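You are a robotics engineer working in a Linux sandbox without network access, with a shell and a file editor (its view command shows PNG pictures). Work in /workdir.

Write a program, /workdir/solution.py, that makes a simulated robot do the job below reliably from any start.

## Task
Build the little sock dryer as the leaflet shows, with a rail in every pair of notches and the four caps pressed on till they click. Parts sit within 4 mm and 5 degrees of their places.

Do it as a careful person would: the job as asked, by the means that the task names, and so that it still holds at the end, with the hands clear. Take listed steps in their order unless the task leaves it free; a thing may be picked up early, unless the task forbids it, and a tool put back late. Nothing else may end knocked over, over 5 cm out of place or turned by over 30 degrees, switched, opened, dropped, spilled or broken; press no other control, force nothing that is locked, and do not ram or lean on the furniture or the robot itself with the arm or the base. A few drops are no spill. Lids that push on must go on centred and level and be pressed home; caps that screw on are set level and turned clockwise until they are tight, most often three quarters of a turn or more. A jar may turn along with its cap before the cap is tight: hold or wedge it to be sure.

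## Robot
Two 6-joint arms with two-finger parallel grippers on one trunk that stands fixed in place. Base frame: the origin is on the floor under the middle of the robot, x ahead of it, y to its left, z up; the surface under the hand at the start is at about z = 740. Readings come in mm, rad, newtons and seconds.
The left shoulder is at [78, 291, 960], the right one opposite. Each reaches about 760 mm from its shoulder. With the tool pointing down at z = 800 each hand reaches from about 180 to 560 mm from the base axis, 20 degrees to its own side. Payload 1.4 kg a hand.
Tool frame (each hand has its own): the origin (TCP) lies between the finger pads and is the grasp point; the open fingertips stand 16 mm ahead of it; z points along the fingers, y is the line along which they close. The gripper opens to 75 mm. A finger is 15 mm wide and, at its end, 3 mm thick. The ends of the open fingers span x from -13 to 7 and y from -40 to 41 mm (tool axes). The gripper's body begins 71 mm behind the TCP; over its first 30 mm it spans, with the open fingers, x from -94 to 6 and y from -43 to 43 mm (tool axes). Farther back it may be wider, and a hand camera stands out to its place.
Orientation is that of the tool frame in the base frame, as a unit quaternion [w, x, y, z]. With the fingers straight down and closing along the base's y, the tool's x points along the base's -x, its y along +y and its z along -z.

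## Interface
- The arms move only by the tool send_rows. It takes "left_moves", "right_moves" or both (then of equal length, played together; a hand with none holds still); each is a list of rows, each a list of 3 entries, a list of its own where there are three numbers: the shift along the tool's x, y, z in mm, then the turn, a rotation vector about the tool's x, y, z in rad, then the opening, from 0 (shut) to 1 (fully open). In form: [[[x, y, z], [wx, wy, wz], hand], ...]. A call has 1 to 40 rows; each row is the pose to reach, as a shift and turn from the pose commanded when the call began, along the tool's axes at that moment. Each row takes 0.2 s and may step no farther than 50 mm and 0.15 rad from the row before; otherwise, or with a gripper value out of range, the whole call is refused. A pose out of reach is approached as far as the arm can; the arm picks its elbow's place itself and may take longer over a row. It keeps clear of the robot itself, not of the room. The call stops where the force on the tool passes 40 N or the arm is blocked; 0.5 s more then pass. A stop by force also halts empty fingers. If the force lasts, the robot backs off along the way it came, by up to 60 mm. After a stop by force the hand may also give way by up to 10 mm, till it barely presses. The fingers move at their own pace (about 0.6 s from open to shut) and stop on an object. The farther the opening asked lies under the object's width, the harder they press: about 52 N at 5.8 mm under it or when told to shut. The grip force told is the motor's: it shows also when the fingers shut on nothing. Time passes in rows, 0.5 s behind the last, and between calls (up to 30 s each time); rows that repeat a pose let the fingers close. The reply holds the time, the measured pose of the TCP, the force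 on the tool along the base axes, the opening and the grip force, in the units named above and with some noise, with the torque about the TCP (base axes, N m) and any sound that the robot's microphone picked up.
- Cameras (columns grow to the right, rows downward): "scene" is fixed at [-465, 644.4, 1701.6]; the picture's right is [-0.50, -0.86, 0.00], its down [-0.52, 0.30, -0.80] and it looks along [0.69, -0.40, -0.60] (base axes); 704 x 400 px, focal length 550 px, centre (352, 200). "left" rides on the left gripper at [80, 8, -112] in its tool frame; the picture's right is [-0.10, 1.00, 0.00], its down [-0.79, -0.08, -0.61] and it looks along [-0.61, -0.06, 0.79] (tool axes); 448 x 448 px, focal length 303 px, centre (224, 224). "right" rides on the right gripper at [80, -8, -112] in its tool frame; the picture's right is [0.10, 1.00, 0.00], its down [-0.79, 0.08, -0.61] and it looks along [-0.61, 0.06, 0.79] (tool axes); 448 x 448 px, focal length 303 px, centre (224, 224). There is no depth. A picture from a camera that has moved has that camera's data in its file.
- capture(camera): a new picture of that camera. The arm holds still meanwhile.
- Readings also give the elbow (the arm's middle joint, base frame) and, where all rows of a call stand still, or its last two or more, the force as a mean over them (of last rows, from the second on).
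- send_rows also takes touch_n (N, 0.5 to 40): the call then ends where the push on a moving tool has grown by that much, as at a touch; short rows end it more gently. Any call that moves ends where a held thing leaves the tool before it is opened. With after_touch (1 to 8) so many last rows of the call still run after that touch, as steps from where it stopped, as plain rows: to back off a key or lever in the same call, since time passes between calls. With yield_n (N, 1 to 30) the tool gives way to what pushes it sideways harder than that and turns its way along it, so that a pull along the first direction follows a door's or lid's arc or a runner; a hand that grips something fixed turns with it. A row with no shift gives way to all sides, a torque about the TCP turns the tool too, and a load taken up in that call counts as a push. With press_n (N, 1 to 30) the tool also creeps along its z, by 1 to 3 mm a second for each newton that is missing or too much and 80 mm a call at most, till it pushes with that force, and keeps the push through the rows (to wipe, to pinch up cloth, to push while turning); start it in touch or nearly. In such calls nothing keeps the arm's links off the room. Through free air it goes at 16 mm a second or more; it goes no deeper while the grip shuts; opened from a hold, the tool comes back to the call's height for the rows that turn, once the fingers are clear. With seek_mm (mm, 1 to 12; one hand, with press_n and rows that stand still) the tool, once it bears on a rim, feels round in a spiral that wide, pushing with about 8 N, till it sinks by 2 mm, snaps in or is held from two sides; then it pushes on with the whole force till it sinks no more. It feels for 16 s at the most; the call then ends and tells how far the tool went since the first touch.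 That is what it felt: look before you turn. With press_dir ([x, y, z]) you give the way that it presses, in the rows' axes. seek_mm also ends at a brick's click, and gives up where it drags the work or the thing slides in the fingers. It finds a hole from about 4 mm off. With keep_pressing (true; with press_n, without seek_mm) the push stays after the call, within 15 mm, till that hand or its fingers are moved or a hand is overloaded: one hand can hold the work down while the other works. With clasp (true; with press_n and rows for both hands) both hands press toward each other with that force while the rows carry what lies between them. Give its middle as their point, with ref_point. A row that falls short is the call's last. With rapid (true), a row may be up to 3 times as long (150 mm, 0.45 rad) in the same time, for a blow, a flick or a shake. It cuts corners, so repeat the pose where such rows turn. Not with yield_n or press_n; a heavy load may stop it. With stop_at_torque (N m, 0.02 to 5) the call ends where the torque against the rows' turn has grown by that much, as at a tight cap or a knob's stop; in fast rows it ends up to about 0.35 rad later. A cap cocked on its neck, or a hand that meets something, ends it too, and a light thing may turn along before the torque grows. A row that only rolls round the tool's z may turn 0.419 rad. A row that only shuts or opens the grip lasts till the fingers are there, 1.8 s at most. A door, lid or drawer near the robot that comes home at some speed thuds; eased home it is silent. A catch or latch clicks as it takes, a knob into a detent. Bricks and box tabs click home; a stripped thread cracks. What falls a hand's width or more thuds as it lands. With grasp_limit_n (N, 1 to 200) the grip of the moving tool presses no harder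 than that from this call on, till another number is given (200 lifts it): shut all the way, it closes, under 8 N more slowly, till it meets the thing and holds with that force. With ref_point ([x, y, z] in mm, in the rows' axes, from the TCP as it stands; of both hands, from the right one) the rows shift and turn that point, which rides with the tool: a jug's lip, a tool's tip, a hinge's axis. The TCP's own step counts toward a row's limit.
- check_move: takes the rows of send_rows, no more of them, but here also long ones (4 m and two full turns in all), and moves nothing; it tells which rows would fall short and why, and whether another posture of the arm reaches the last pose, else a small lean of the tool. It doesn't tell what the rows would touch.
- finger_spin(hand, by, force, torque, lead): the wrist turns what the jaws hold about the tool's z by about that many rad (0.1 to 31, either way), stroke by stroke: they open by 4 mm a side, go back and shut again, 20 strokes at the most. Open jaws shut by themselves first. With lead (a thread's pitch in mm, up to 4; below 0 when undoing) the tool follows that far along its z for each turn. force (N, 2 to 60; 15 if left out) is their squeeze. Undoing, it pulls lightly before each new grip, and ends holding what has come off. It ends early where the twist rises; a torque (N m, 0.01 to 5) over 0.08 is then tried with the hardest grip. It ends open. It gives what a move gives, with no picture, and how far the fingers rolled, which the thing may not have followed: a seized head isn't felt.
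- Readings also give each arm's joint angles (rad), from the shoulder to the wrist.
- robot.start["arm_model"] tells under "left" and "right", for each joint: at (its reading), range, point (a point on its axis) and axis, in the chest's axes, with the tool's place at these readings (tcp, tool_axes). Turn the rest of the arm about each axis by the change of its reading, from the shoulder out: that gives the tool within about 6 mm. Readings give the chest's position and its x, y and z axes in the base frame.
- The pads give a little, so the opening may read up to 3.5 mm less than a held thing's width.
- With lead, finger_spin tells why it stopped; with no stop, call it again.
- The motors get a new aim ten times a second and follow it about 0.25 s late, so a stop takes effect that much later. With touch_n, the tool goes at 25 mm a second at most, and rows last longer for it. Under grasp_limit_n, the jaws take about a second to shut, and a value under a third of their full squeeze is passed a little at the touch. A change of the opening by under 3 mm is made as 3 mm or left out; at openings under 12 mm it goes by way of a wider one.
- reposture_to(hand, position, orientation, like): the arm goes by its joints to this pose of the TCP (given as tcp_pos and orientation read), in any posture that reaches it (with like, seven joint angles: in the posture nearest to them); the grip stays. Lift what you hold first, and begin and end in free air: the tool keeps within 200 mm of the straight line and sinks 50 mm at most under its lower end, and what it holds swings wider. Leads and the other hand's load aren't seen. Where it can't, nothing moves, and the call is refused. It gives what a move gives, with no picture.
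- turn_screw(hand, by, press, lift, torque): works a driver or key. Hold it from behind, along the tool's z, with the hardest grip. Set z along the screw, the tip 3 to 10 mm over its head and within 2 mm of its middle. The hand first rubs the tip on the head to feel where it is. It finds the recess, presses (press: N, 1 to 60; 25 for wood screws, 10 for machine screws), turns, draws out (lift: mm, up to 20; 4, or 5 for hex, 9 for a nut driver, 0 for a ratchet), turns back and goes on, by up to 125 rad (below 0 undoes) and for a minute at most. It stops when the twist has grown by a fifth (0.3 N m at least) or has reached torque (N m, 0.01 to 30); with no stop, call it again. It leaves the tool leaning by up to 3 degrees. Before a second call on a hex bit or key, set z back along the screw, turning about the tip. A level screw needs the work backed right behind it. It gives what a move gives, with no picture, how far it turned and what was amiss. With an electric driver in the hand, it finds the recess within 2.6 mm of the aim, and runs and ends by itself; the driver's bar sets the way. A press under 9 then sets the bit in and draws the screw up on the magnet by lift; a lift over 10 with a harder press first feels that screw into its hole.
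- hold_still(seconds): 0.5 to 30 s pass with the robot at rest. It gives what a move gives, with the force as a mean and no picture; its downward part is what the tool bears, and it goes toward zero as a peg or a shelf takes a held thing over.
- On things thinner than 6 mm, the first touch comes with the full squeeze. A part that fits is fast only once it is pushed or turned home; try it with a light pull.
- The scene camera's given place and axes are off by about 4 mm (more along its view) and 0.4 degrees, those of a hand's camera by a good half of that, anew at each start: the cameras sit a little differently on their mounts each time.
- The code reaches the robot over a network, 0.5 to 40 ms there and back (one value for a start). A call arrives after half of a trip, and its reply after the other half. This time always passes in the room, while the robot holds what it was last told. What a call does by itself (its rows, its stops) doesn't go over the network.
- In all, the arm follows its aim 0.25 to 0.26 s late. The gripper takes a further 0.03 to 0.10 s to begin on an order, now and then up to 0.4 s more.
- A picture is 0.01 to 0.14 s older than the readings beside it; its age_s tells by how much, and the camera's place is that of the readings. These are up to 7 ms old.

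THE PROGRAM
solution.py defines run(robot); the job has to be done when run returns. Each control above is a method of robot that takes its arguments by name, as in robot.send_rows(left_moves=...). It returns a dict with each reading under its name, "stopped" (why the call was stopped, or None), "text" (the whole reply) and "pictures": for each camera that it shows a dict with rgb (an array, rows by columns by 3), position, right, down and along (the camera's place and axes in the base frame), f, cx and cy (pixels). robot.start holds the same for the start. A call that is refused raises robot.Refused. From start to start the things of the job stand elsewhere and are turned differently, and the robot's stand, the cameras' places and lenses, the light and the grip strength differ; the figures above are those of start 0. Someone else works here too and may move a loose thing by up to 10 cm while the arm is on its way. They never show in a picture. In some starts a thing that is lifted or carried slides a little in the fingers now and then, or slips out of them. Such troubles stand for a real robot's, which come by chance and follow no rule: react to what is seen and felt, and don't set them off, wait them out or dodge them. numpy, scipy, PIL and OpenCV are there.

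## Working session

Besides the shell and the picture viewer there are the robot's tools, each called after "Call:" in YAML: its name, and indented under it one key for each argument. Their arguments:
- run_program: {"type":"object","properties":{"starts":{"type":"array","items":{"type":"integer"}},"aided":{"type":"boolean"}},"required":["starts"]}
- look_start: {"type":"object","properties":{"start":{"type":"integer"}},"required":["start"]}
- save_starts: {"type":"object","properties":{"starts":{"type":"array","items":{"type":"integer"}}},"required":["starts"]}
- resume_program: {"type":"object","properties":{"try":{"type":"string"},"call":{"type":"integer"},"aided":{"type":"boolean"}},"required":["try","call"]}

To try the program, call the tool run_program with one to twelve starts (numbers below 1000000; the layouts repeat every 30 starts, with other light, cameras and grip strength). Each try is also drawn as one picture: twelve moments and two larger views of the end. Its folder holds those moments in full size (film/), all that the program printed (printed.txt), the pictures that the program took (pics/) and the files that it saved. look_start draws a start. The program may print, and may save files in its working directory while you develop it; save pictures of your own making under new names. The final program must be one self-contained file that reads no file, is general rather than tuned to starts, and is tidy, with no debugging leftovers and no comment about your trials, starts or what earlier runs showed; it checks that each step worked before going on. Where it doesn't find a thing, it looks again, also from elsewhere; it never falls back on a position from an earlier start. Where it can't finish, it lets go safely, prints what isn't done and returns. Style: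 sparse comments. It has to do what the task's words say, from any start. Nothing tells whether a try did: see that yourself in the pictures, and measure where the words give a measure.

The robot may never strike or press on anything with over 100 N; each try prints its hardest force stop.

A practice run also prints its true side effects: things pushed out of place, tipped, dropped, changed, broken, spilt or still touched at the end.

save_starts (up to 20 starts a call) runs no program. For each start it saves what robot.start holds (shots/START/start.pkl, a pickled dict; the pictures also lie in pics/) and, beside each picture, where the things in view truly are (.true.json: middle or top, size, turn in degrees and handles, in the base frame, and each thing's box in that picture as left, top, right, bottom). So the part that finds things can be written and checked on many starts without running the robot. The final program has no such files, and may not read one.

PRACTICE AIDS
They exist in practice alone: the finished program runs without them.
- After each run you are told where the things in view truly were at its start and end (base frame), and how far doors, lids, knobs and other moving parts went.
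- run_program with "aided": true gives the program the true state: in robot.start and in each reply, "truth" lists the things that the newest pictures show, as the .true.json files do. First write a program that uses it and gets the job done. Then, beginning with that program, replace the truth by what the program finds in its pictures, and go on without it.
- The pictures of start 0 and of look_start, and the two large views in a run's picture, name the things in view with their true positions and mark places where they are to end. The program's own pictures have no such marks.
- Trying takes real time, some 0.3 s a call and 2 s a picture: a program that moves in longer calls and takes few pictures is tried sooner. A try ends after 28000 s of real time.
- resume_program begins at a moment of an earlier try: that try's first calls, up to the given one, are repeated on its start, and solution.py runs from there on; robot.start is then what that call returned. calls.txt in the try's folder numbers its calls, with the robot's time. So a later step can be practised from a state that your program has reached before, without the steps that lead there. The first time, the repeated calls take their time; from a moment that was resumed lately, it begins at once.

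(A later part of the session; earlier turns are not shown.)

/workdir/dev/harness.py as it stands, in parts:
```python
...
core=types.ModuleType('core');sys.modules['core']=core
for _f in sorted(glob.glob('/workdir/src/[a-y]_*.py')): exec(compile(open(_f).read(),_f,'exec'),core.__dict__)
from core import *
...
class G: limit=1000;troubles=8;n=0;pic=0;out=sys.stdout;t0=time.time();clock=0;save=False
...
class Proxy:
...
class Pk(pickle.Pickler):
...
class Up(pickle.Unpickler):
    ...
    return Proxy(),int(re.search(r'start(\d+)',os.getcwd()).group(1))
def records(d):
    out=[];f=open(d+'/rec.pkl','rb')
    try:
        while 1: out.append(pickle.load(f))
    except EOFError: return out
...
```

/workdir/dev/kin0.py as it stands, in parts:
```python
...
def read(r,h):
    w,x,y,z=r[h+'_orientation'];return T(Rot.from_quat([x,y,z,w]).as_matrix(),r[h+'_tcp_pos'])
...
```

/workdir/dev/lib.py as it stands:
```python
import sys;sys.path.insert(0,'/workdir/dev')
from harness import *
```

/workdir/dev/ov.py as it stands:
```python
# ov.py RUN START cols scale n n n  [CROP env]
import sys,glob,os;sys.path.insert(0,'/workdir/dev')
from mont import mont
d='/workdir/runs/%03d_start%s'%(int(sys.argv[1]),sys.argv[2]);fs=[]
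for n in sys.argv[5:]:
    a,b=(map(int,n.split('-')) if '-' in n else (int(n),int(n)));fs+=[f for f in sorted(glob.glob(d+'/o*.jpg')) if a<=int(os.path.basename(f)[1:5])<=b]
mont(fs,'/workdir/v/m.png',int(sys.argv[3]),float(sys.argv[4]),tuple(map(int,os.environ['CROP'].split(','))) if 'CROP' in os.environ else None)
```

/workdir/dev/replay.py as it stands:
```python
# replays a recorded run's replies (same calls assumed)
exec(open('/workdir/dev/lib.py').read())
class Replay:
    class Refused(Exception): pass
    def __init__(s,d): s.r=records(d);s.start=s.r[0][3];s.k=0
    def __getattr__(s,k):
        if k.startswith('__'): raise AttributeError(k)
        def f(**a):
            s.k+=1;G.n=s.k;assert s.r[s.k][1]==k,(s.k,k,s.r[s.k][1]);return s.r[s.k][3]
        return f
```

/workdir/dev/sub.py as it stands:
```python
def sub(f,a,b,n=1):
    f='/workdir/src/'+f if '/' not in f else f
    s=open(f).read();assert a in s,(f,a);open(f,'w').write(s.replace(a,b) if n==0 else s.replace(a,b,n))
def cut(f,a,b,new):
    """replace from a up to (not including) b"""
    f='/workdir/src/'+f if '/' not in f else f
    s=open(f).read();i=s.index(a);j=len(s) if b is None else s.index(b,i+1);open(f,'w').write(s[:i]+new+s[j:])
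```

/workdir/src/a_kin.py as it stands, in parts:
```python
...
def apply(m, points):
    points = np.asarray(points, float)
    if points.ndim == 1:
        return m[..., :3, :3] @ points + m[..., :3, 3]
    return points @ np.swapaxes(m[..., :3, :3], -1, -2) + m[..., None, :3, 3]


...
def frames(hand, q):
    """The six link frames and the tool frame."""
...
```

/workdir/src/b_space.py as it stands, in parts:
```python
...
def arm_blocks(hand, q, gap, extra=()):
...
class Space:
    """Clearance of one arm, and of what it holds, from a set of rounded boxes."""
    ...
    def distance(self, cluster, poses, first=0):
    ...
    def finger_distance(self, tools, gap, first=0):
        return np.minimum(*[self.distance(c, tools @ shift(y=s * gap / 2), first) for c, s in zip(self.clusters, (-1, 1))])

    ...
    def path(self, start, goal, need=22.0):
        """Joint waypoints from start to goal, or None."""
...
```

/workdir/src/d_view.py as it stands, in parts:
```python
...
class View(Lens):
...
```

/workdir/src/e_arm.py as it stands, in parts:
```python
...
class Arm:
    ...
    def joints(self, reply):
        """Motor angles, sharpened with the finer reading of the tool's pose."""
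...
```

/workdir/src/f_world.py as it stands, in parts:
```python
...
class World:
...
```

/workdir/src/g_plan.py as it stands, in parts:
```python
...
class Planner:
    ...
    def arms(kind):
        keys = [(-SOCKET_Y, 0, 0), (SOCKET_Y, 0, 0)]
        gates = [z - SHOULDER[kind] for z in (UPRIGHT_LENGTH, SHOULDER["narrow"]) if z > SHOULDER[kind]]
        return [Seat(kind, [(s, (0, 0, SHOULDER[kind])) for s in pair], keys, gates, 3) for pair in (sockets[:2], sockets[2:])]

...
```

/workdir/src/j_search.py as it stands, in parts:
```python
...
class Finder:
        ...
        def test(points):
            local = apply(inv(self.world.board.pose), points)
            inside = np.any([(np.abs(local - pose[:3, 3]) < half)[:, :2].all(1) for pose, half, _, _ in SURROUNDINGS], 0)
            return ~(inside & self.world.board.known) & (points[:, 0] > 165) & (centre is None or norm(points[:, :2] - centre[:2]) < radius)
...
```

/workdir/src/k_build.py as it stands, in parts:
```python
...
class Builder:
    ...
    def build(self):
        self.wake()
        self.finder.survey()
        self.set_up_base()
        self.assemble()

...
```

View /workdir/v/m.png

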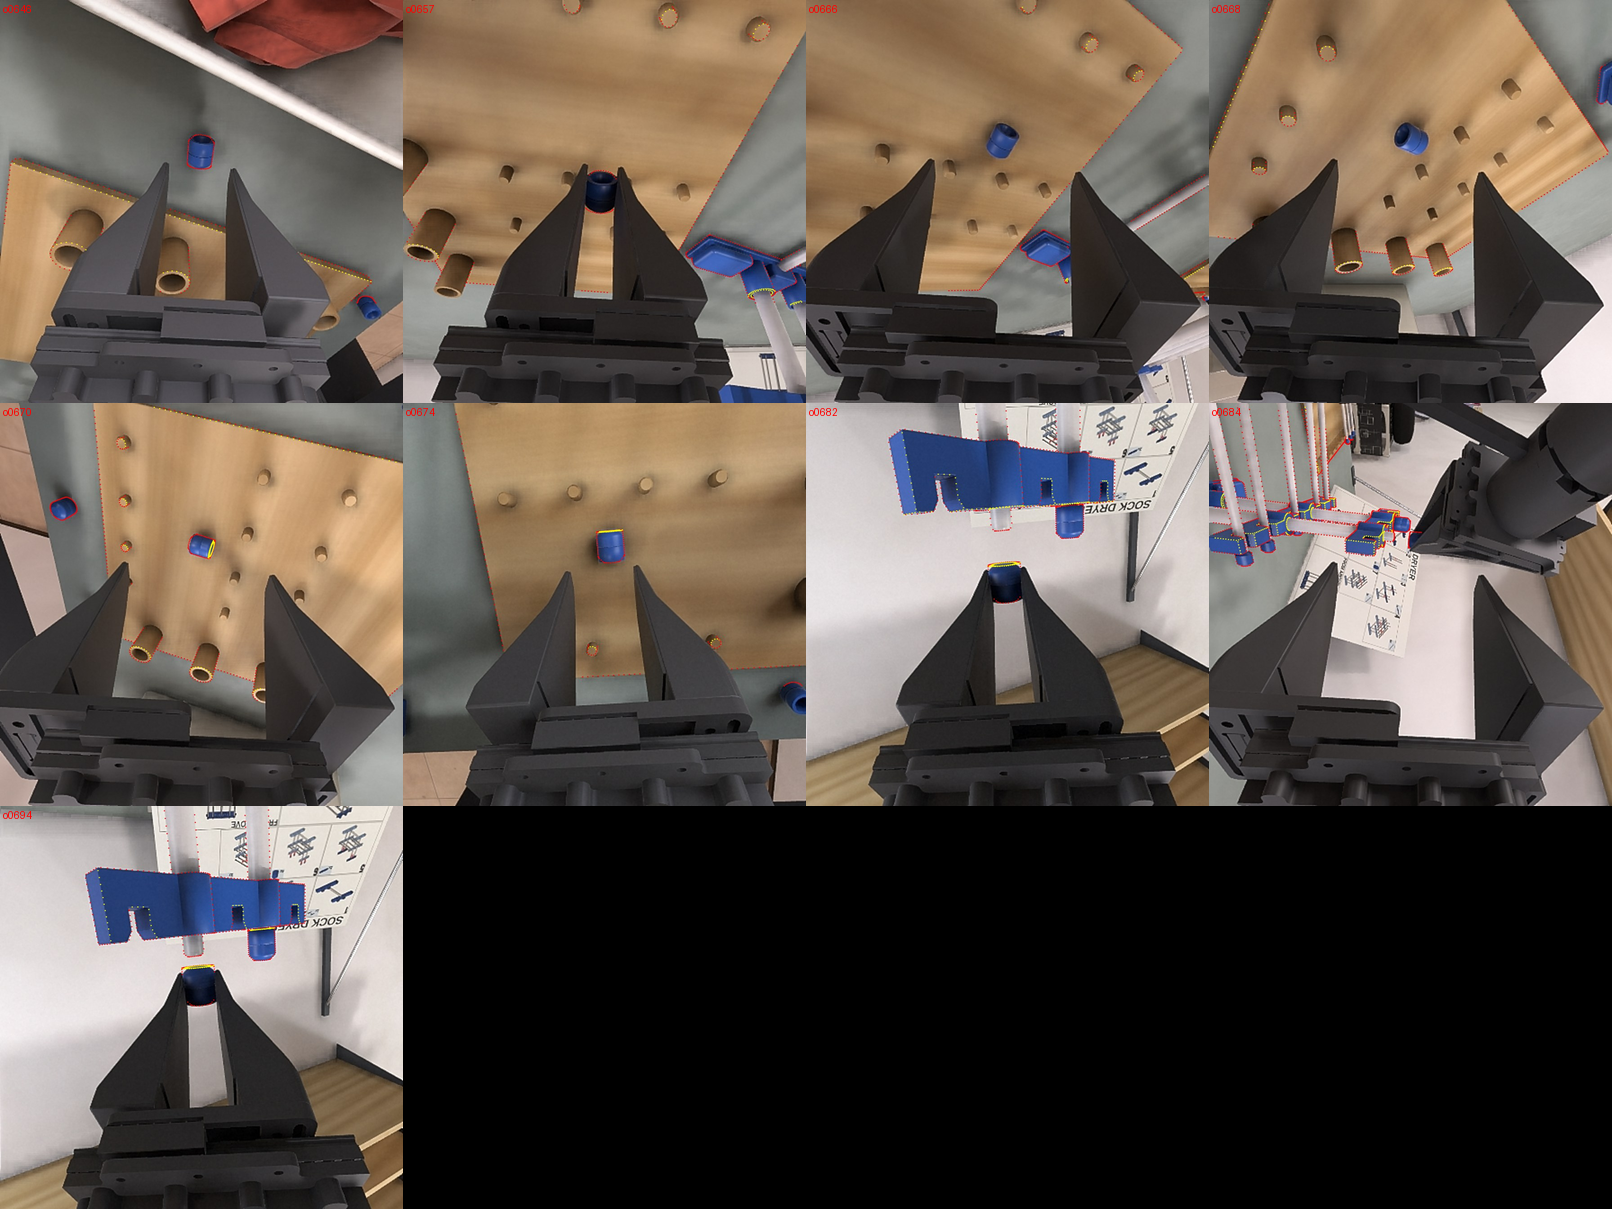

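```bash
cd /workdir
grep -h -E "STOPPED|REPLY" runs/01[345]_*/log.txt | sed -E 's/^\[[0-9]+\] //; s/[0-9.]+/N/g' | cut -c1-170 | sort | uniq -c | sort -rn | head -20; grep -h "CHECKPOINT END" runs/015*/log.txt; for s in 2 3 6; do grep CHECKPOINT runs/015_start$s/log.txt | tail -1; done
```

```text
     18 REPLY heard snap
      5 STOPPED stopped in row N (right hand): the arm was blocked; the commanded pose is now the measured one
      5 REPLY stopped in row N (right hand) the arm was blocked; the commanded pose is now the measured one
      5 REPLY left hand out of reach, approached as far as the arm can row N (row N: the arm would meet the robot's body; short by N mm and N rad)
      4 REPLY left hand out of reach, approached as far as the arm can row N (row N: the arm would meet the other arm; short by N mm and N rad)
      2 STOPPED stopped in row N (left hand): the arm was blocked; the commanded pose is now the measured one
      2 REPLY stopped in row N (left hand) the arm was blocked; the commanded pose is now the measured one
      2 REPLY heard thud
      1 STOPPED stopped in row N (right hand): the arm was blocked (hand on something outside); the commanded pose is now the measured one
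      1 REPLY stopped in row N (right hand) the arm was blocked (hand on something outside); the commanded pose is now the measured one
      1 REPLY right hand out of reach, approached as far as the arm can row N (row N: the arm would meet the other arm; short by N mm and N rad)
[875] CHECKPOINT END clock 1907 real 2360 cpu 381
[3120] CHECKPOINT END clock 6761 real 12146 cpu 1408
[1108] CHECKPOINT END clock 2699 real 2961 cpu 520
[875] CHECKPOINT END clock 1907 real 2360 cpu 381
[500] CHECKPOINT cap clock 1163 real 1450 cpu 251
[1108] CHECKPOINT END clock 2699 real 2961 cpu 520
```

```bash
cd /workdir && cat > /tmp/short.py <<'E'
exec(open('/workdir/dev/lib.py').read())
import glob
# for each call that fell short: the posture reached and my clearance to the robot's blocks / other arm
for d in sorted(glob.glob('/workdir/runs/01[2345]_*')):
    if not os.path.exists(d+'/rec.pkl'): continue
    R=records(d)
    class S: start=R[0][3]
    W=World(S)
    for n,k,a,r in R:
        for key in r:
            if 'hand out of reach' in key:
                h=key.split()[0];arm=W.arms[h];q=arm.joints(r);o=W.arms[OTHER[h]];qo=o.joints(r)
                f=frames(h,q[None]);gap=r[h+'_finger_gap']
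                why=re.findall(r'row (\d+): ([^;]*); short by ([\d.]+)',str(r[key]))
                last=len(a[h+'_moves'])
                if 'other' in why[0][1]:
                    sp=Space(h,arm_blocks(o.hand,qo,r[o.hand+'_finger_gap']),gap,horizon=100);first=len(ROBOT_BLOCKS)
                else: sp=Space(h,[],gap,horizon=100);first=0
                c=[sp.finger_distance(f[:,6],gap,first)[0]]+[sp.distance(c,f[:,c.frame],first)[0] for c in sp.clusters[2:]]
                print(d[-12:],n,h[0],why[0][1][-12:],why[-1][0],last,why[-1][2],'tcp',np.round(fk(h,q)[:3,3]),'q',np.round(q*57.3),'clr',np.round(c))
E
python3 /tmp/short.py 2>&1 | sed 's/  */ /g; s/\. / /g' | tail -50
```

```text
s/015_start4 565 l robot's body 3 7 6.0 tcp [ 230 -110 778.] q [ -62 54 -18 -28 -28 -105.] clr [ 5 16 100 55 100 100 -24]
s/015_start4 589 r he other arm 4 5 19.0 tcp [494 91 989.] q [ 57 46 -24 -76 -71 -38.] clr [ 41 24 54 34 28 100 100]
s/015_start4 643 l robot's body 2 7 5.0 tcp [ 214 -136 774.] q [ -62 60 -25 -25 -38 -105.] clr [ 5 16 100 56 100 100 -23]
s/015_start4 1140 l he other arm 4 5 18.0 tcp [ 478 31 1024.] q [ -49 36 -26 -21 42 -110.] clr [ 61 34 95 53 38 100 100]
s/015_start4 1487 l he other arm 4 5 21.0 tcp [ 478 34 1022.] q [ -49 37 -27 -21 43 -108.] clr [ 76 50 100 65 38 100 100]
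s/015_start4 1997 l robot's body 4 7 7.0 tcp [ 222 -252 769.] q [-68 69 -43 -47 -33 -55.] clr [ 8 10 93 50 100 100 -22]
s/015_start4 2955 l robot's body 5 6 13.0 tcp [229 124 997.] q [-81 -51 70 -85 62 21.] clr [100 100 41 92 63 70 -55]
s/015_start6 336 l he other arm 22 40 5.0 tcp [289 74 995.] q [-55 -10 25 -41 6 -70.] clr [ 43 76 100 100 92 100 100]
s/015_start6 413 l he other arm 6 38 4.0 tcp [266 86 981.] q [-69 15 9 -12 31 -59.] clr [ 74 82 100 99 35 100 100]
s/015_start9 92 l robot's body 5 6 7.0 tcp [355 249 898.] q [ -17 -24 71 -104 16 10.] clr [100 100 28 100 65 74 -46]
```

```bash
cd /workdir && cat > /tmp/short2.py <<'E'
exec(open('/workdir/dev/lib.py').read())
import glob
A=[];Bd=[];Q=[]
for d in sorted(glob.glob('/workdir/runs/01[45]_*')):
    R=records(d)
    class S: start=R[0][3]
    W=World(S)
    for n,k,a,r in R:
        if k!='send_rows' or any('out of reach' in key for key in r): continue
        h=list(a)[0].split('_')[0];arm=W.arms[h];q=arm.joints(r);o=W.arms[OTHER[h]];qo=o.joints(r)
        f=frames(h,q[None]);gap=r[h+'_finger_gap'];Q.append(q)
        for out,sp,first in ((A,Space(h,arm_blocks(o.hand,qo,r[o.hand+'_finger_gap']),gap,horizon=100),len(ROBOT_BLOCKS)),(Bd,Space(h,[],gap,horizon=100),0)):
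            out.append([sp.finger_distance(f[:,6],gap,first)[0]]+[sp.distance(c,f[:,c.frame],first)[0] for c in sp.clusters[2:]])
    del R
for X in (A,Bd):
    X=np.array(X);print(np.round(np.sort(X,0)[[0,2,5,10,20,40,80]]).T)
Q=np.array(Q)*57.3;print(np.percentile(Q,[0,.2,1,5,95,99,99.8,100],axis=0).T)
E
python3 /tmp/short2.py 2>&1 | sed 's/  */ /g; s/\. / /g' | tail -50
```

```text
[[ 7 18 18 20 23 28 32]
 [ 6 7 7 7 8 9 14]
 [ 7 19 19 22 27 32 39]
 [ 26 26 26 29 31 35 38]
 [ 7 17 19 20 23 27 33]
 [ 51 51 51 51 63 72 82]
 [ 32 32 32 38 67 89 100]]
[[ 6 9 10 12 17 23 32]
 [ 14 16 17 19 23 34 46]
 [ 3 4 6 13 15 25 33]
 [ 33 36 40 45 51 59 71]
 [ 16 16 29 36 54 62 76]
 [ 24 31 52 62 68 76 93]
 [-58 -58 -56 -55 -55 -53 -48]]
[[-104 -87 -77.5 -58.9 57.2 66.7 83.8 97.2]
 [ -64 -52 -33.9 -25.4 56.5 66.8 73.8 75.9]
 [ -63.5 -54.7 -44 -35.3 45.4 65.2 70.6 78.2]
 [-175.3 -167.3 -152.4 -110.9 -6.4 -3.3 -3 -2.5]
 [ -75.8 -70.1 -58.5 -37.4 47.5 74.1 81.7 83.3]
 [-115.5 -115.1 -114 -108 83.9 100.9 109.1 113.6]]
```

```bash
cd /workdir && cp -r src runs/015_src && python3 - <<'E'
exec(open('/workdir/dev/sub.py').read())
sub('dev/harness.py',"glob.glob('/workdir/src/[a-y]_*.py')","glob.glob(os.environ.get('SRC','/workdir/src')+'/[a-y]_*.py')")
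sub('dev/harness.py',"def records(d):","""_picture=World.picture
def _snap(self,arm):
    view=_picture(self,arm)
    if G.snap and G.B is not None: Pk(open(G.snap+'/s%04d.pkl'%G.n,'wb')).dump((G.B,arm.hand,view.rgb,view.f,view.centre))
    return view
World.picture=_snap;G.snap=None;G.B=None
def snap(run,start,n):
    '''builder as it was just after picture n was taken, the arm and the view'''
    B,hand,rgb,f,c=Up(open('/workdir/runs/%03d_start%d/s%04d.pkl'%(run,start,n),'rb')).load();arm=B.world.arms[hand];G.n=n
    view=View(dict(right=(1,0,0),down=(0,1,0),along=(0,0,1),position=(0,0,0),f=f,cx=c[0]+.5,cy=c[1]+.5,rgb=rgb));view.arm,view.state=arm,(arm.q,arm.slack,arm.gap)
    return B,arm,B.world.aim(view)
def snaps(run,start): return sorted(int(f[-8:-4]) for f in glob.glob('/workdir/runs/%03d_start%d/s[0-9]*.pkl'%(run,start)))
def records(d):""")
E
cat > dev/resnap.py <<'E'
# resnap.py RUN START LIMIT : replays a run (env SRC) and writes snapshots
exec(open('/workdir/dev/replay.py').read())
d='/workdir/runs/%03d_start%s'%(int(sys.argv[1]),sys.argv[2]);Proxy.real=Replay(d);G.limit=min(int(sys.argv[3]),len(Proxy.real.r)-3);G.troubles=999
_g=Proxy.__getattr__
def g(s,k):
    f=_g(s,k)
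    if k in('start','Refused'): return f
    def h(**a):
        r=f(**a);G.n=Proxy.real.k;return r
    return h
Proxy.__getattr__=g
G.out=open(d+'/log2.txt','w');G.snap=d;G.B=B=Builder(Proxy())
try: B.build()
except (Abort,Trouble): pass
E
(export SRC=/workdir/runs/015_src; (for s in 9 12 3 6; do python3 dev/resnap.py 15 $s 800; done; echo done1) > /tmp/rs1.txt 2>&1 & (for s in 7 10 4 2; do python3 dev/resnap.py 15 $s 800; done; echo done2) > /tmp/rs2.txt 2>&1 &) ; sleep 100; cat /tmp/rs?.txt; tail -2 runs/015_start9/log2.txt | cut -c1-150; ls -la runs/015_start9/s0*.pkl | tail -2;  W=110 dev/lg 015 3 | tail -22
```

```text
[109] gap 11.7 13
[110] travel right 2 clear 19
-rw-r--r-- 1 agent agent 1201323 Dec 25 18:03 runs/015_start9/s0106.pkl
-rw-r--r-- 1 agent agent 1201474 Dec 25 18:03 runs/015_start9/s0113.pkl
[441] MOVE left ca1  cost 10.8 w 17 tilt 40>40 at [-5.9 -5.9 19.1] to [513.   94.8 989.5]
[463] REPLY heard snap
[468] MOVE left ca3  cost 8.8 w 17 tilt 21>20 at [-0.3 -1.  23.3] to [291.5 232.3 989.4]
[492] REPLY heard snap
[500] MOVE right ca0 RELAY cost 18.1 w 17 tilt 22>0 at [ 1.8 -1.8 21. ] to [280.9 -89.6 751. ]
[509] TROUBLE the cap was not gripped
[516] MOVE right ca2 RELAY cost 22.6 w 17 tilt 17>38 at [-6.9  4.  19.9] to [ 387.2 -102.9  753.1]
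[543] MOVE left ca0  cost 17.1 w 17 tilt 22>40 at [-7. -7. 18.] to [482.3  45.  989.9]
[548] TROUBLE the cap is not where it was
[579] MOVE right ca0  cost 13.5 w 17 tilt 41>40 at [-1.7 -6.2 14.8] to [482.3  45.  989.9]
[594] TROUBLE the cap was not gripped
[601] MOVE right ca0  cost 18.5 w 17 tilt 42>40 at [-1.7 -6.2 14.8] to [482.3  44.9 989.9]
[604] TROUBLE the cap is not where it was
[612] MOVE right ca0  cost 23.4 w 17 tilt 49>50 at [ 1.8 -6.7 13.6] to [482.3  44.9 989.9]
[627] TROUBLE the cap was not gripped
[658] TROUBLE no way was found to bring a cap to its place
[676] TROUBLE no way was found to bring a cap to its place
[694] TROUBLE no way was found to bring a cap to its place
[718] TROUBLE no way was found to bring a cap to its place
[736] TROUBLE no way was found to bring a cap to its place
[754] TROUBLE no way was found to bring a cap to its place
    B=Builder(robot);B.build();checkpoint(B,'END')
```

```bash
cd /workdir && W=140 X="travel|watch|see" dev/lg 015 3 500 627 | head -70; python3 dev/ov.py 15 3 5 0.36 500-627
```

```text
[500] examine 0.51 [-0.5 0.3 -0. -0. 0.6 1.1] [-0.]
[500] CHECKPOINT cap clock 1163 real 1450 cpu 251
[500] MOVE right ca0 RELAY cost 18.1 w 17 tilt 22>0 at [ 1.8 -1.8 21. ] to [280.9 -89.6 751. ]
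[506] take at [ 0.2 -0.4 -0.2 0. -0.3 0.2]
[507] gap 21.0 16.8
[509] TROUBLE the cap was not gripped
[516] guess cap 0.50/99 [ 211.3 -230.8 750.1] [-0.2 0.4 0.9] yaw 80
[516] guess cap 0.57/116 [ 212.1 -229.6 751. ] [0.2 0.5 0.8] yaw 69
[516] guess cap 0.06/12 [ 219.8 -223.7 752. ] [0. 0. 1.] yaw 16
[516] guess cap 0.28/52 [ 215.4 -226.9 748.8] [-1. 0. -0.] yaw 120
[516] guess cap 0.15/24 [ 214.8 -227. 746.5] [ 0. 0.1 -1. ] yaw 106
[516] MOVE right ca2 RELAY cost 22.6 w 17 tilt 17>38 at [-6.9 4. 19.9] to [ 387.2 -102.9 753.1]
[521] take at [ 0.9 0.9 -0.5 0.1 -0.3 0.1]
[522] gap 16.6 16.8
[533] put down 14.12
[543] guess cap 0.00/0 [ 371.8 -120.3 778.2] [-0.2 0.1 1. ] yaw 170
[543] guess cap 0.27/77 [ 354.8 -102.9 759.6] [-0. -0.1 1. ] yaw 171
[543] guess cap 0.65/100 [358.5 -96.7 750.1] [0.2 0. 1. ] yaw 41
[543] guess cap 0.46/61 [357.7 -96.4 747.6] [-1. -0. -0.] yaw 105
[543] guess cap 0.60/88 [359. -96.5 748.3] [ 0.1 0. -1. ] yaw 71
[543] MOVE left ca0 cost 17.1 w 17 tilt 22>40 at [-7. -7. 18.] to [482.3 45. 989.9]
[548] TROUBLE the cap is not where it was
[555] guess cap 0.00/0 [ 212.2 -229.3 749.7] [0.3 0.3 0.9] yaw 68
[555] guess cap 0.00/0 [ 212.2 -229.3 749.7] [0.3 0.3 0.9] yaw 68
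[555] guess cap 0.00/0 [ 212.2 -229.3 749.7] [0.3 0.3 0.9] yaw 68
[555] guess cap 0.00/0 [ 212.2 -229.3 749.7] [0.3 0.3 0.9] yaw 68
[573] guess cap 0.54/79 [ 606.4 -225.2 765.3] [ 0.3 -0.1 1. ] yaw 120
[573] guess cap 0.44/62 [ 608.7 -223.9 760.5] [-1. -0. 0.1] yaw 144
[573] guess cap 0.58/85 [ 603.7 -224.9 765.7] [ 0.1 0.1 -1. ] yaw 124
[579] guess cap 0.40/124 [ 609.6 -222.2 761.5] [-0. 0.1 -1. ] yaw 123
[579] guess cap 0.91/278 [ 610.6 -223.9 758.3] [ 0. 0. -1.] yaw 124
[579] guess cap 0.96/293 [ 610.6 -224. 760.9] [ 0. -0. 1.] yaw 83
[579] guess cap 0.37/116 [ 612. -221.4 754.8] [-1. 0. -0.2] yaw 62
[579] guess cap 0.73/220 [ 610.3 -224.1 758.6] [ 0.2 0. -1. ] yaw 53
[579] MOVE right ca0 cost 13.5 w 17 tilt 41>40 at [-1.7 -6.2 14.8] to [482.3 45. 989.9]
[591] take at [-2.1 6.1 -1.6 0.5 0.2 0.9]
[592] gap 0.0 16.8
[594] TROUBLE the cap was not gripped
[601] guess cap 0.00/0 [ 611. -223.2 761.3] [ 0. -0. 1.] yaw 83
[601] guess cap 0.28/78 [ 638.2 -213.8 775.6] [ 0.3 -0.3 0.9] yaw 85
[601] guess cap 0.00/0 [ 611. -223.2 761.3] [ 0. -0. 1.] yaw 83
[601] guess cap 0.30/83 [ 638.4 -213.8 775.5] [ 0.3 -0.3 0.9] yaw 87
[601] guess cap 0.70/181 [ 652.2 -205.8 762.8] [-0.1 -0. 1. ] yaw -137
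[601] guess cap 0.27/68 [ 663.6 -198.3 749.7] [-0.9 0.1 0.5] yaw 44
[601] guess cap 0.57/147 [ 651.4 -206.7 761.9] [-0.1 0. -1. ] yaw -146
[601] MOVE right ca0 cost 18.5 w 17 tilt 42>40 at [-1.7 -6.2 14.8] to [482.3 44.9 989.9]
[604] TROUBLE the cap is not where it was
[612] guess cap 0.06/18 [ 655.4 -202.5 766.2] [-0. -0. 1.] yaw -137
[612] guess cap 0.59/183 [ 673.8 -189.1 761.3] [ 0. -0. 1.] yaw -138
[612] guess cap 0.53/161 [ 673.9 -188.8 761. ] [-0.1 0. 1. ] yaw 177
[612] guess cap 0.17/52 [ 678.6 -189. 753.2] [-1. 0. -0.1] yaw -83
[612] guess cap 0.54/162 [ 674.6 -188.7 758.2] [-0.1 0.1 -1. ] yaw 179
[612] MOVE right ca0 cost 23.4 w 17 tilt 49>50 at [ 1.8 -6.7 13.6] to [482.3 44.9 989.9]
[624] take at [ -7. 1.4 -25.7 -1.6 1.7 -0.5]
[625] gap 0.0 16.8
[627] TROUBLE the cap was not gripped
```

View /workdir/v/m.png

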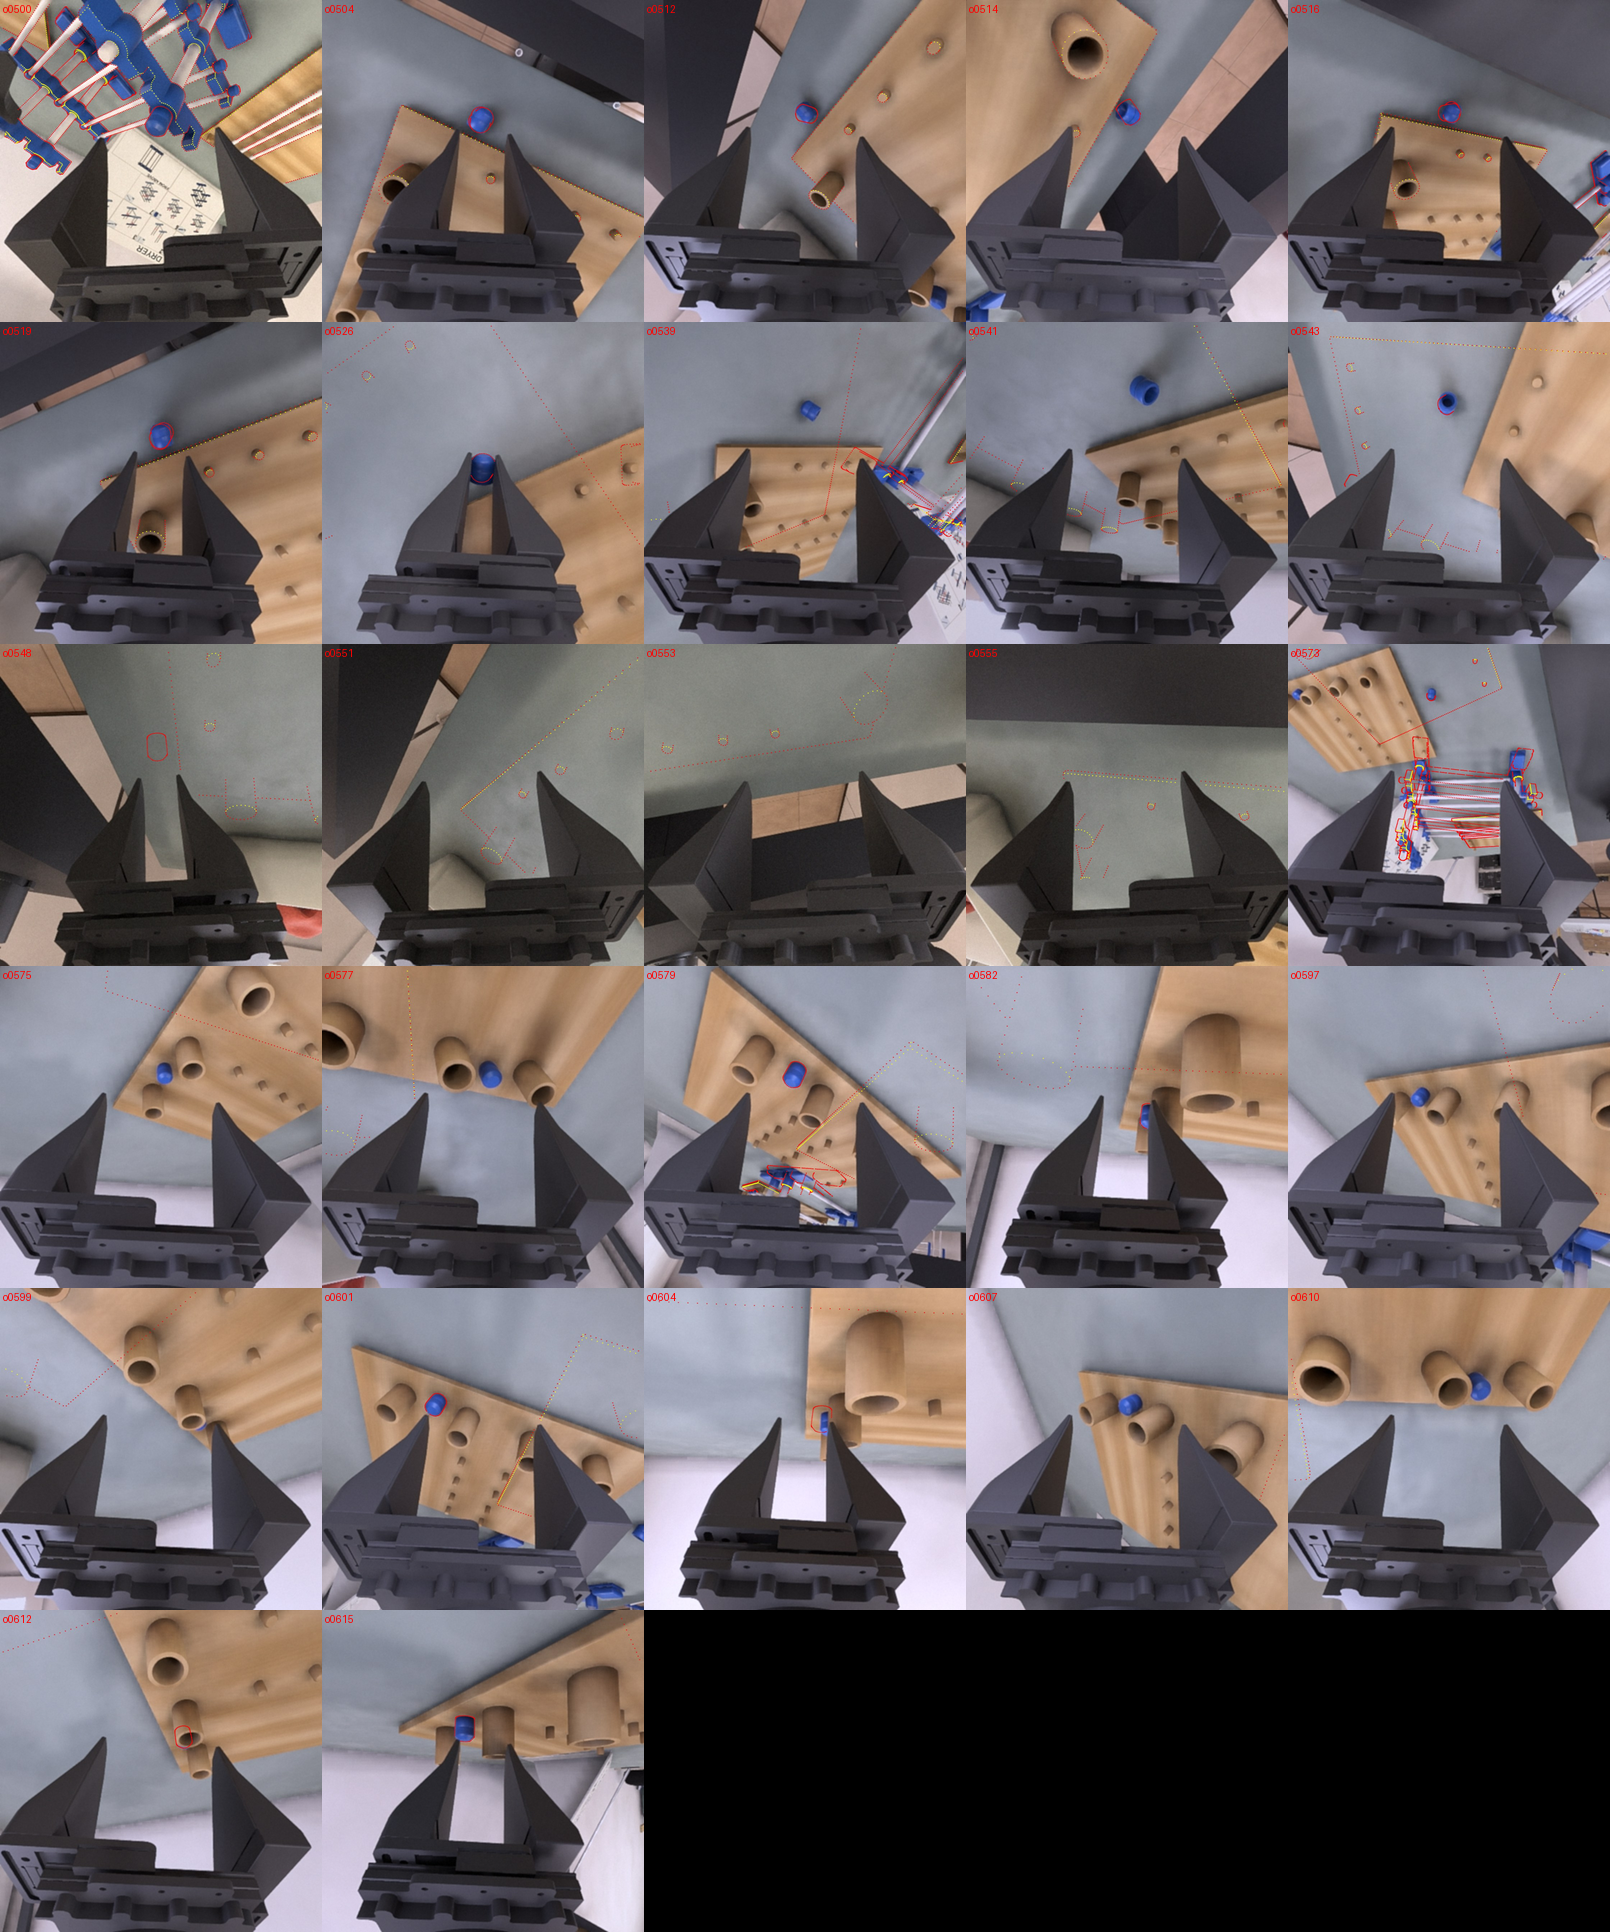

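```bash
cd /workdir && ls runs/015_start3 | grep -v -E "^(o|s|ck)[0-9]{4}" ; sed -n 519,528p runs/015_start3/calls.txt | cut -c1-220; X="zzz" W=200 dev/lg 015 3 517 534; cat /tmp/rs?.txt
```

```text
calls.txt
film
film.png
log.txt
pics
printed.txt
rec.pkl
solution.py
519 1217.8 s capture
520 1219.4 s send_rows
521 1221.4 s send_rows
522 1222.5 s send_rows
523 1224.5 s send_rows
524 1233.1 s send_rows
525 1235.0 s send_rows
526 1235.1 s capture
527 1237.2 s send_rows
528 1238.1 s send_rows
[517] travel right 2 clear 32
[519] see r bo0:0.89/380 ca0:0.51/88 ca2:0.53/78
[521] take at [ 0.9 0.9 -0.5 0.1 -0.3 0.1]
[522] gap 16.6 16.8
[523] travel right 2 clear 5
[526] see r ba0:0.00/123 bo0:0.00/413 ca2:0.63/84
[533] put down 14.12
```

```bash
cd /workdir && ls runs/015_start3/film; cat > /tmp/a.py <<'E'
exec(open('/workdir/dev/lib.py').read())
R=records('/workdir/runs/015_start3')
class S: start=R[0][3]
W=World(S);a=W.arms['right']
for n,k,args,r in R[519:527]:
    if k=='send_rows': print(n,len(args['right_moves']),r['clock'],np.round(r['right_tcp_pos']),r['right_contact_force'],r['right_finger_gap'])
rows=R[524][2]['right_moves'];T=fk('right',a.joints(R[523][3]))
print(np.round([apply(T,r[0]) for r in rows[::3]]))
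E
python3 /tmp/a.py
```

```text
00_0s.png
01_39s.png
02_123s.png
03_184s.png
04_274s.png
05_441s.png
06_612s.png
07_952s.png
08_1112s.png
09_1302s.png
10_1609s.png
11_1835s.png
520 4 1219.4 [ 221. -234.  785.] [0.3, -0.7, 1.3] 33.2
521 7 1221.4 [ 213. -233.  761.] [0.5, -1.1, 3.3] 33.0
522 2 1222.5 [ 214. -232.  760.] [1.0, -1.6, 5.2] 16.6
523 7 1224.5 [ 207. -234.  787.] [1.4, -0.6, -7.0] 16.4
524 40 1233.1 [ 364. -140.  798.] [-7.1, -4.4, -0.2] 16.2
525 7 1235.0 [ 375. -129.  800.] [-8.5, -5.5, -0.4] 16.2
[[ 200. -234.  781.]
 [ 206. -229.  781.]
 [ 213. -226.  781.]
 [ 220. -222.  782.]
 [ 229. -216.  782.]
 [ 241. -209.  783.]
 [ 249. -204.  784.]
 [ 259. -199.  784.]
 [ 272. -190.  785.]
 [ 289. -179.  786.]
 [ 308. -165.  787.]
 [ 329. -150.  788.]
 [ 350. -134.  789.]
 [ 366. -121.  789.]]
```

View /workdir/runs/015_start3/film.png

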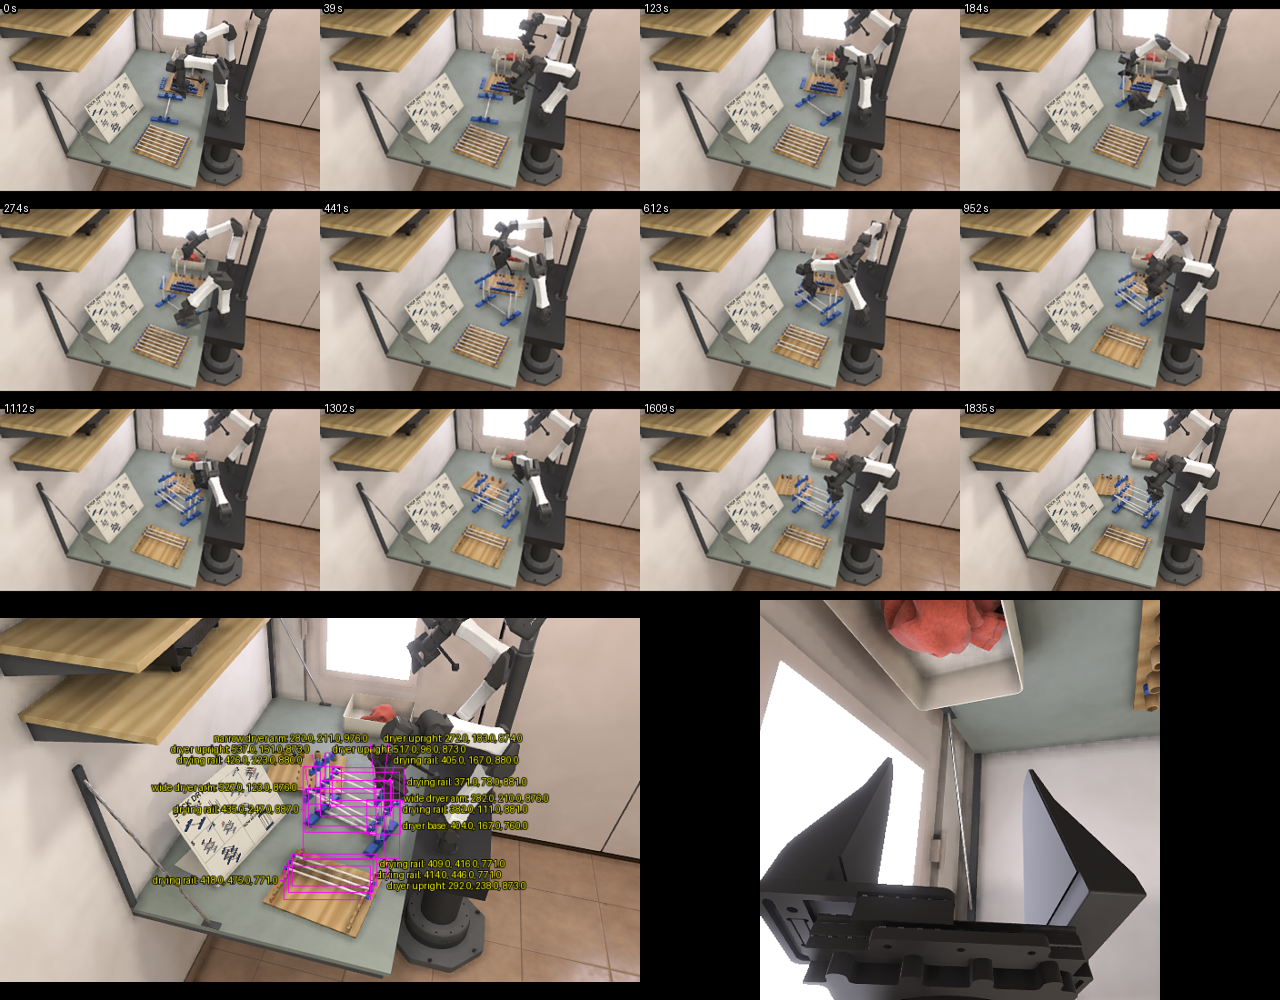

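```bash
cd /workdir && for s in 7 10 12; do echo == $s; W=100 dev/lg 015 $s | head -16; done; cat /tmp/rs?.txt
```

```text
== 7
[57] MOVE right up0  cost 2.9 w 13 tilt 40>40 at [ -0.8  -3.1 197.9] to [540.   14.5 748. ]
[88] TROUBLE the upright is not home
[88] MOVE left up0  cost 4.4 w 13 tilt 60>60 at [ -2.9  -0.8 163.8] to [539.6  14.9 748. ]
[120] TROUBLE the upright is not home
[120] MOVE left up0  cost 5.8 w 13 tilt 70>70 at [ -2.7   0.  133.3] to [539.9  14.9 748. ]
[146] STOPPED stopped in row 6 (left hand): the arm was blocked; the commanded pose is now the measu
[146] REPLY stopped in row 6 (left hand) the arm was blocked; the commanded pose is now the measured
[146] STUCK 31.9
[157] STOPPED stopped in row 6 (left hand): the arm was blocked; the commanded pose is now the measu
[157] REPLY stopped in row 6 (left hand) the arm was blocked; the commanded pose is now the measured
[157] STUCK 31.9
[192] TROUBLE the upright is not home
[192] MOVE left up0  cost 7.0 w 13 tilt 90>90 at [ -1.9   0.5 195.5] to [542.9  18.5 748.1]
[221] MOVE right up1  cost 2.8 w 13 tilt 40>40 at [  0.8  -3.1 197.9] to [347.9 190.2 747.9]
[254] MOVE right up2  cost 2.3 w 13 tilt 30>30 at [ -0.8  -3.1 198.5] to [504.9 -24.7 748.1]
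[283] STUCK 31.9
== 10
[75] MOVE right up0  cost 3.8 w 13 tilt 60>60 at [  2.1   2.1 163.8] to [642.5  15.6 748. ]
[102] TROUBLE the upright is not home
[102] MOVE left up0  cost 5.0 w 13 tilt 60>60 at [  3.    0.  196.8] to [642.4  15.8 748. ]
[106] TROUBLE the upright is not where it was
[113] MOVE left up0  cost 16.0 w 13 tilt 69>70 at [  2.4   1.4 133.3] to [642.1  16.3 748. ]
[116] TROUBLE the upright is not where it was
[123] MOVE right up0  cost 7.9 w 13 tilt 100>100 at [  0.4   1.5 195.2] to [642.2  16.3 748.1]
[159] MOVE right up1  cost 3.6 w 13 tilt 60>60 at [  2.1   2.1 163.8] to [626.9 -39.9 748. ]
[183] MOVE right up2  cost 2.1 w 13 tilt 30>30 at [  1.6   2.7 198.5] to [390.7  83.2 747.9]
[212] TROUBLE the upright is not home
[212] MOVE left up2  cost 3.1 w 13 tilt 30>30 at [ -0.6  -1.  138. ] to [391.   83.7 748. ]
[254] TROUBLE the upright is not home
[254] MOVE right up3  cost 2.7 w 13 tilt 50>50 at [  1.6   2.7 197.4] to [390.9  83.6 748.1]
[286] STUCK 31.9
[306] STUCK 31.9
[330] STUCK 31.9
== 12
[74] MOVE left up0  cost 2.8 w 13 tilt 70>70 at [ -0.7  -2.6 133.3] to [404.9 226.9 748. ]
[101] MOVE right up1  cost 3.1 w 13 tilt 49>50 at [ -0.   -3.1 197.4] to [558.6  17.7 748. ]
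[106] TROUBLE the upright is not where it was
[113] MOVE right up2  cost 3.8 w 13 tilt 50>50 at [ -0.   -3.1 197.4] to [559.3  17.6 748. ]
[142] MOVE right up3  cost 3.1 w 13 tilt 50>50 at [  0.8  -3.  197.4] to [358.6 192.6 748. ]
[174] TROUBLE the upright is not home
[174] MOVE left up3  cost 2.8 w 13 tilt 20>20 at [ -2.6  -1.5 199. ] to [358.4 192.5 748. ]
[199] MOVE right up1  cost 4.3 w 13 tilt 60>60 at [ -0.   -3.  163.8] to [512.8 -16.7 748. ]
[227] TROUBLE the upright is not home
[227] MOVE right up1  cost 5.5 w 13 tilt 40>40 at [ -0.5   0.3 138.1] to [512.9 -16.6 748. ]
[272] TROUBLE the upright is not home
[297] MOVE left up1  cost 7.6 w 16 tilt 25>70 at [-2.6 -0.7 88.3] to [512.9 -16.6 748. ]
[342] TROUBLE the upright is not home
[426] TROUBLE no upright is to be found
[510] TROUBLE no upright is to be found
[608] TROUBLE no upright is to be found
```

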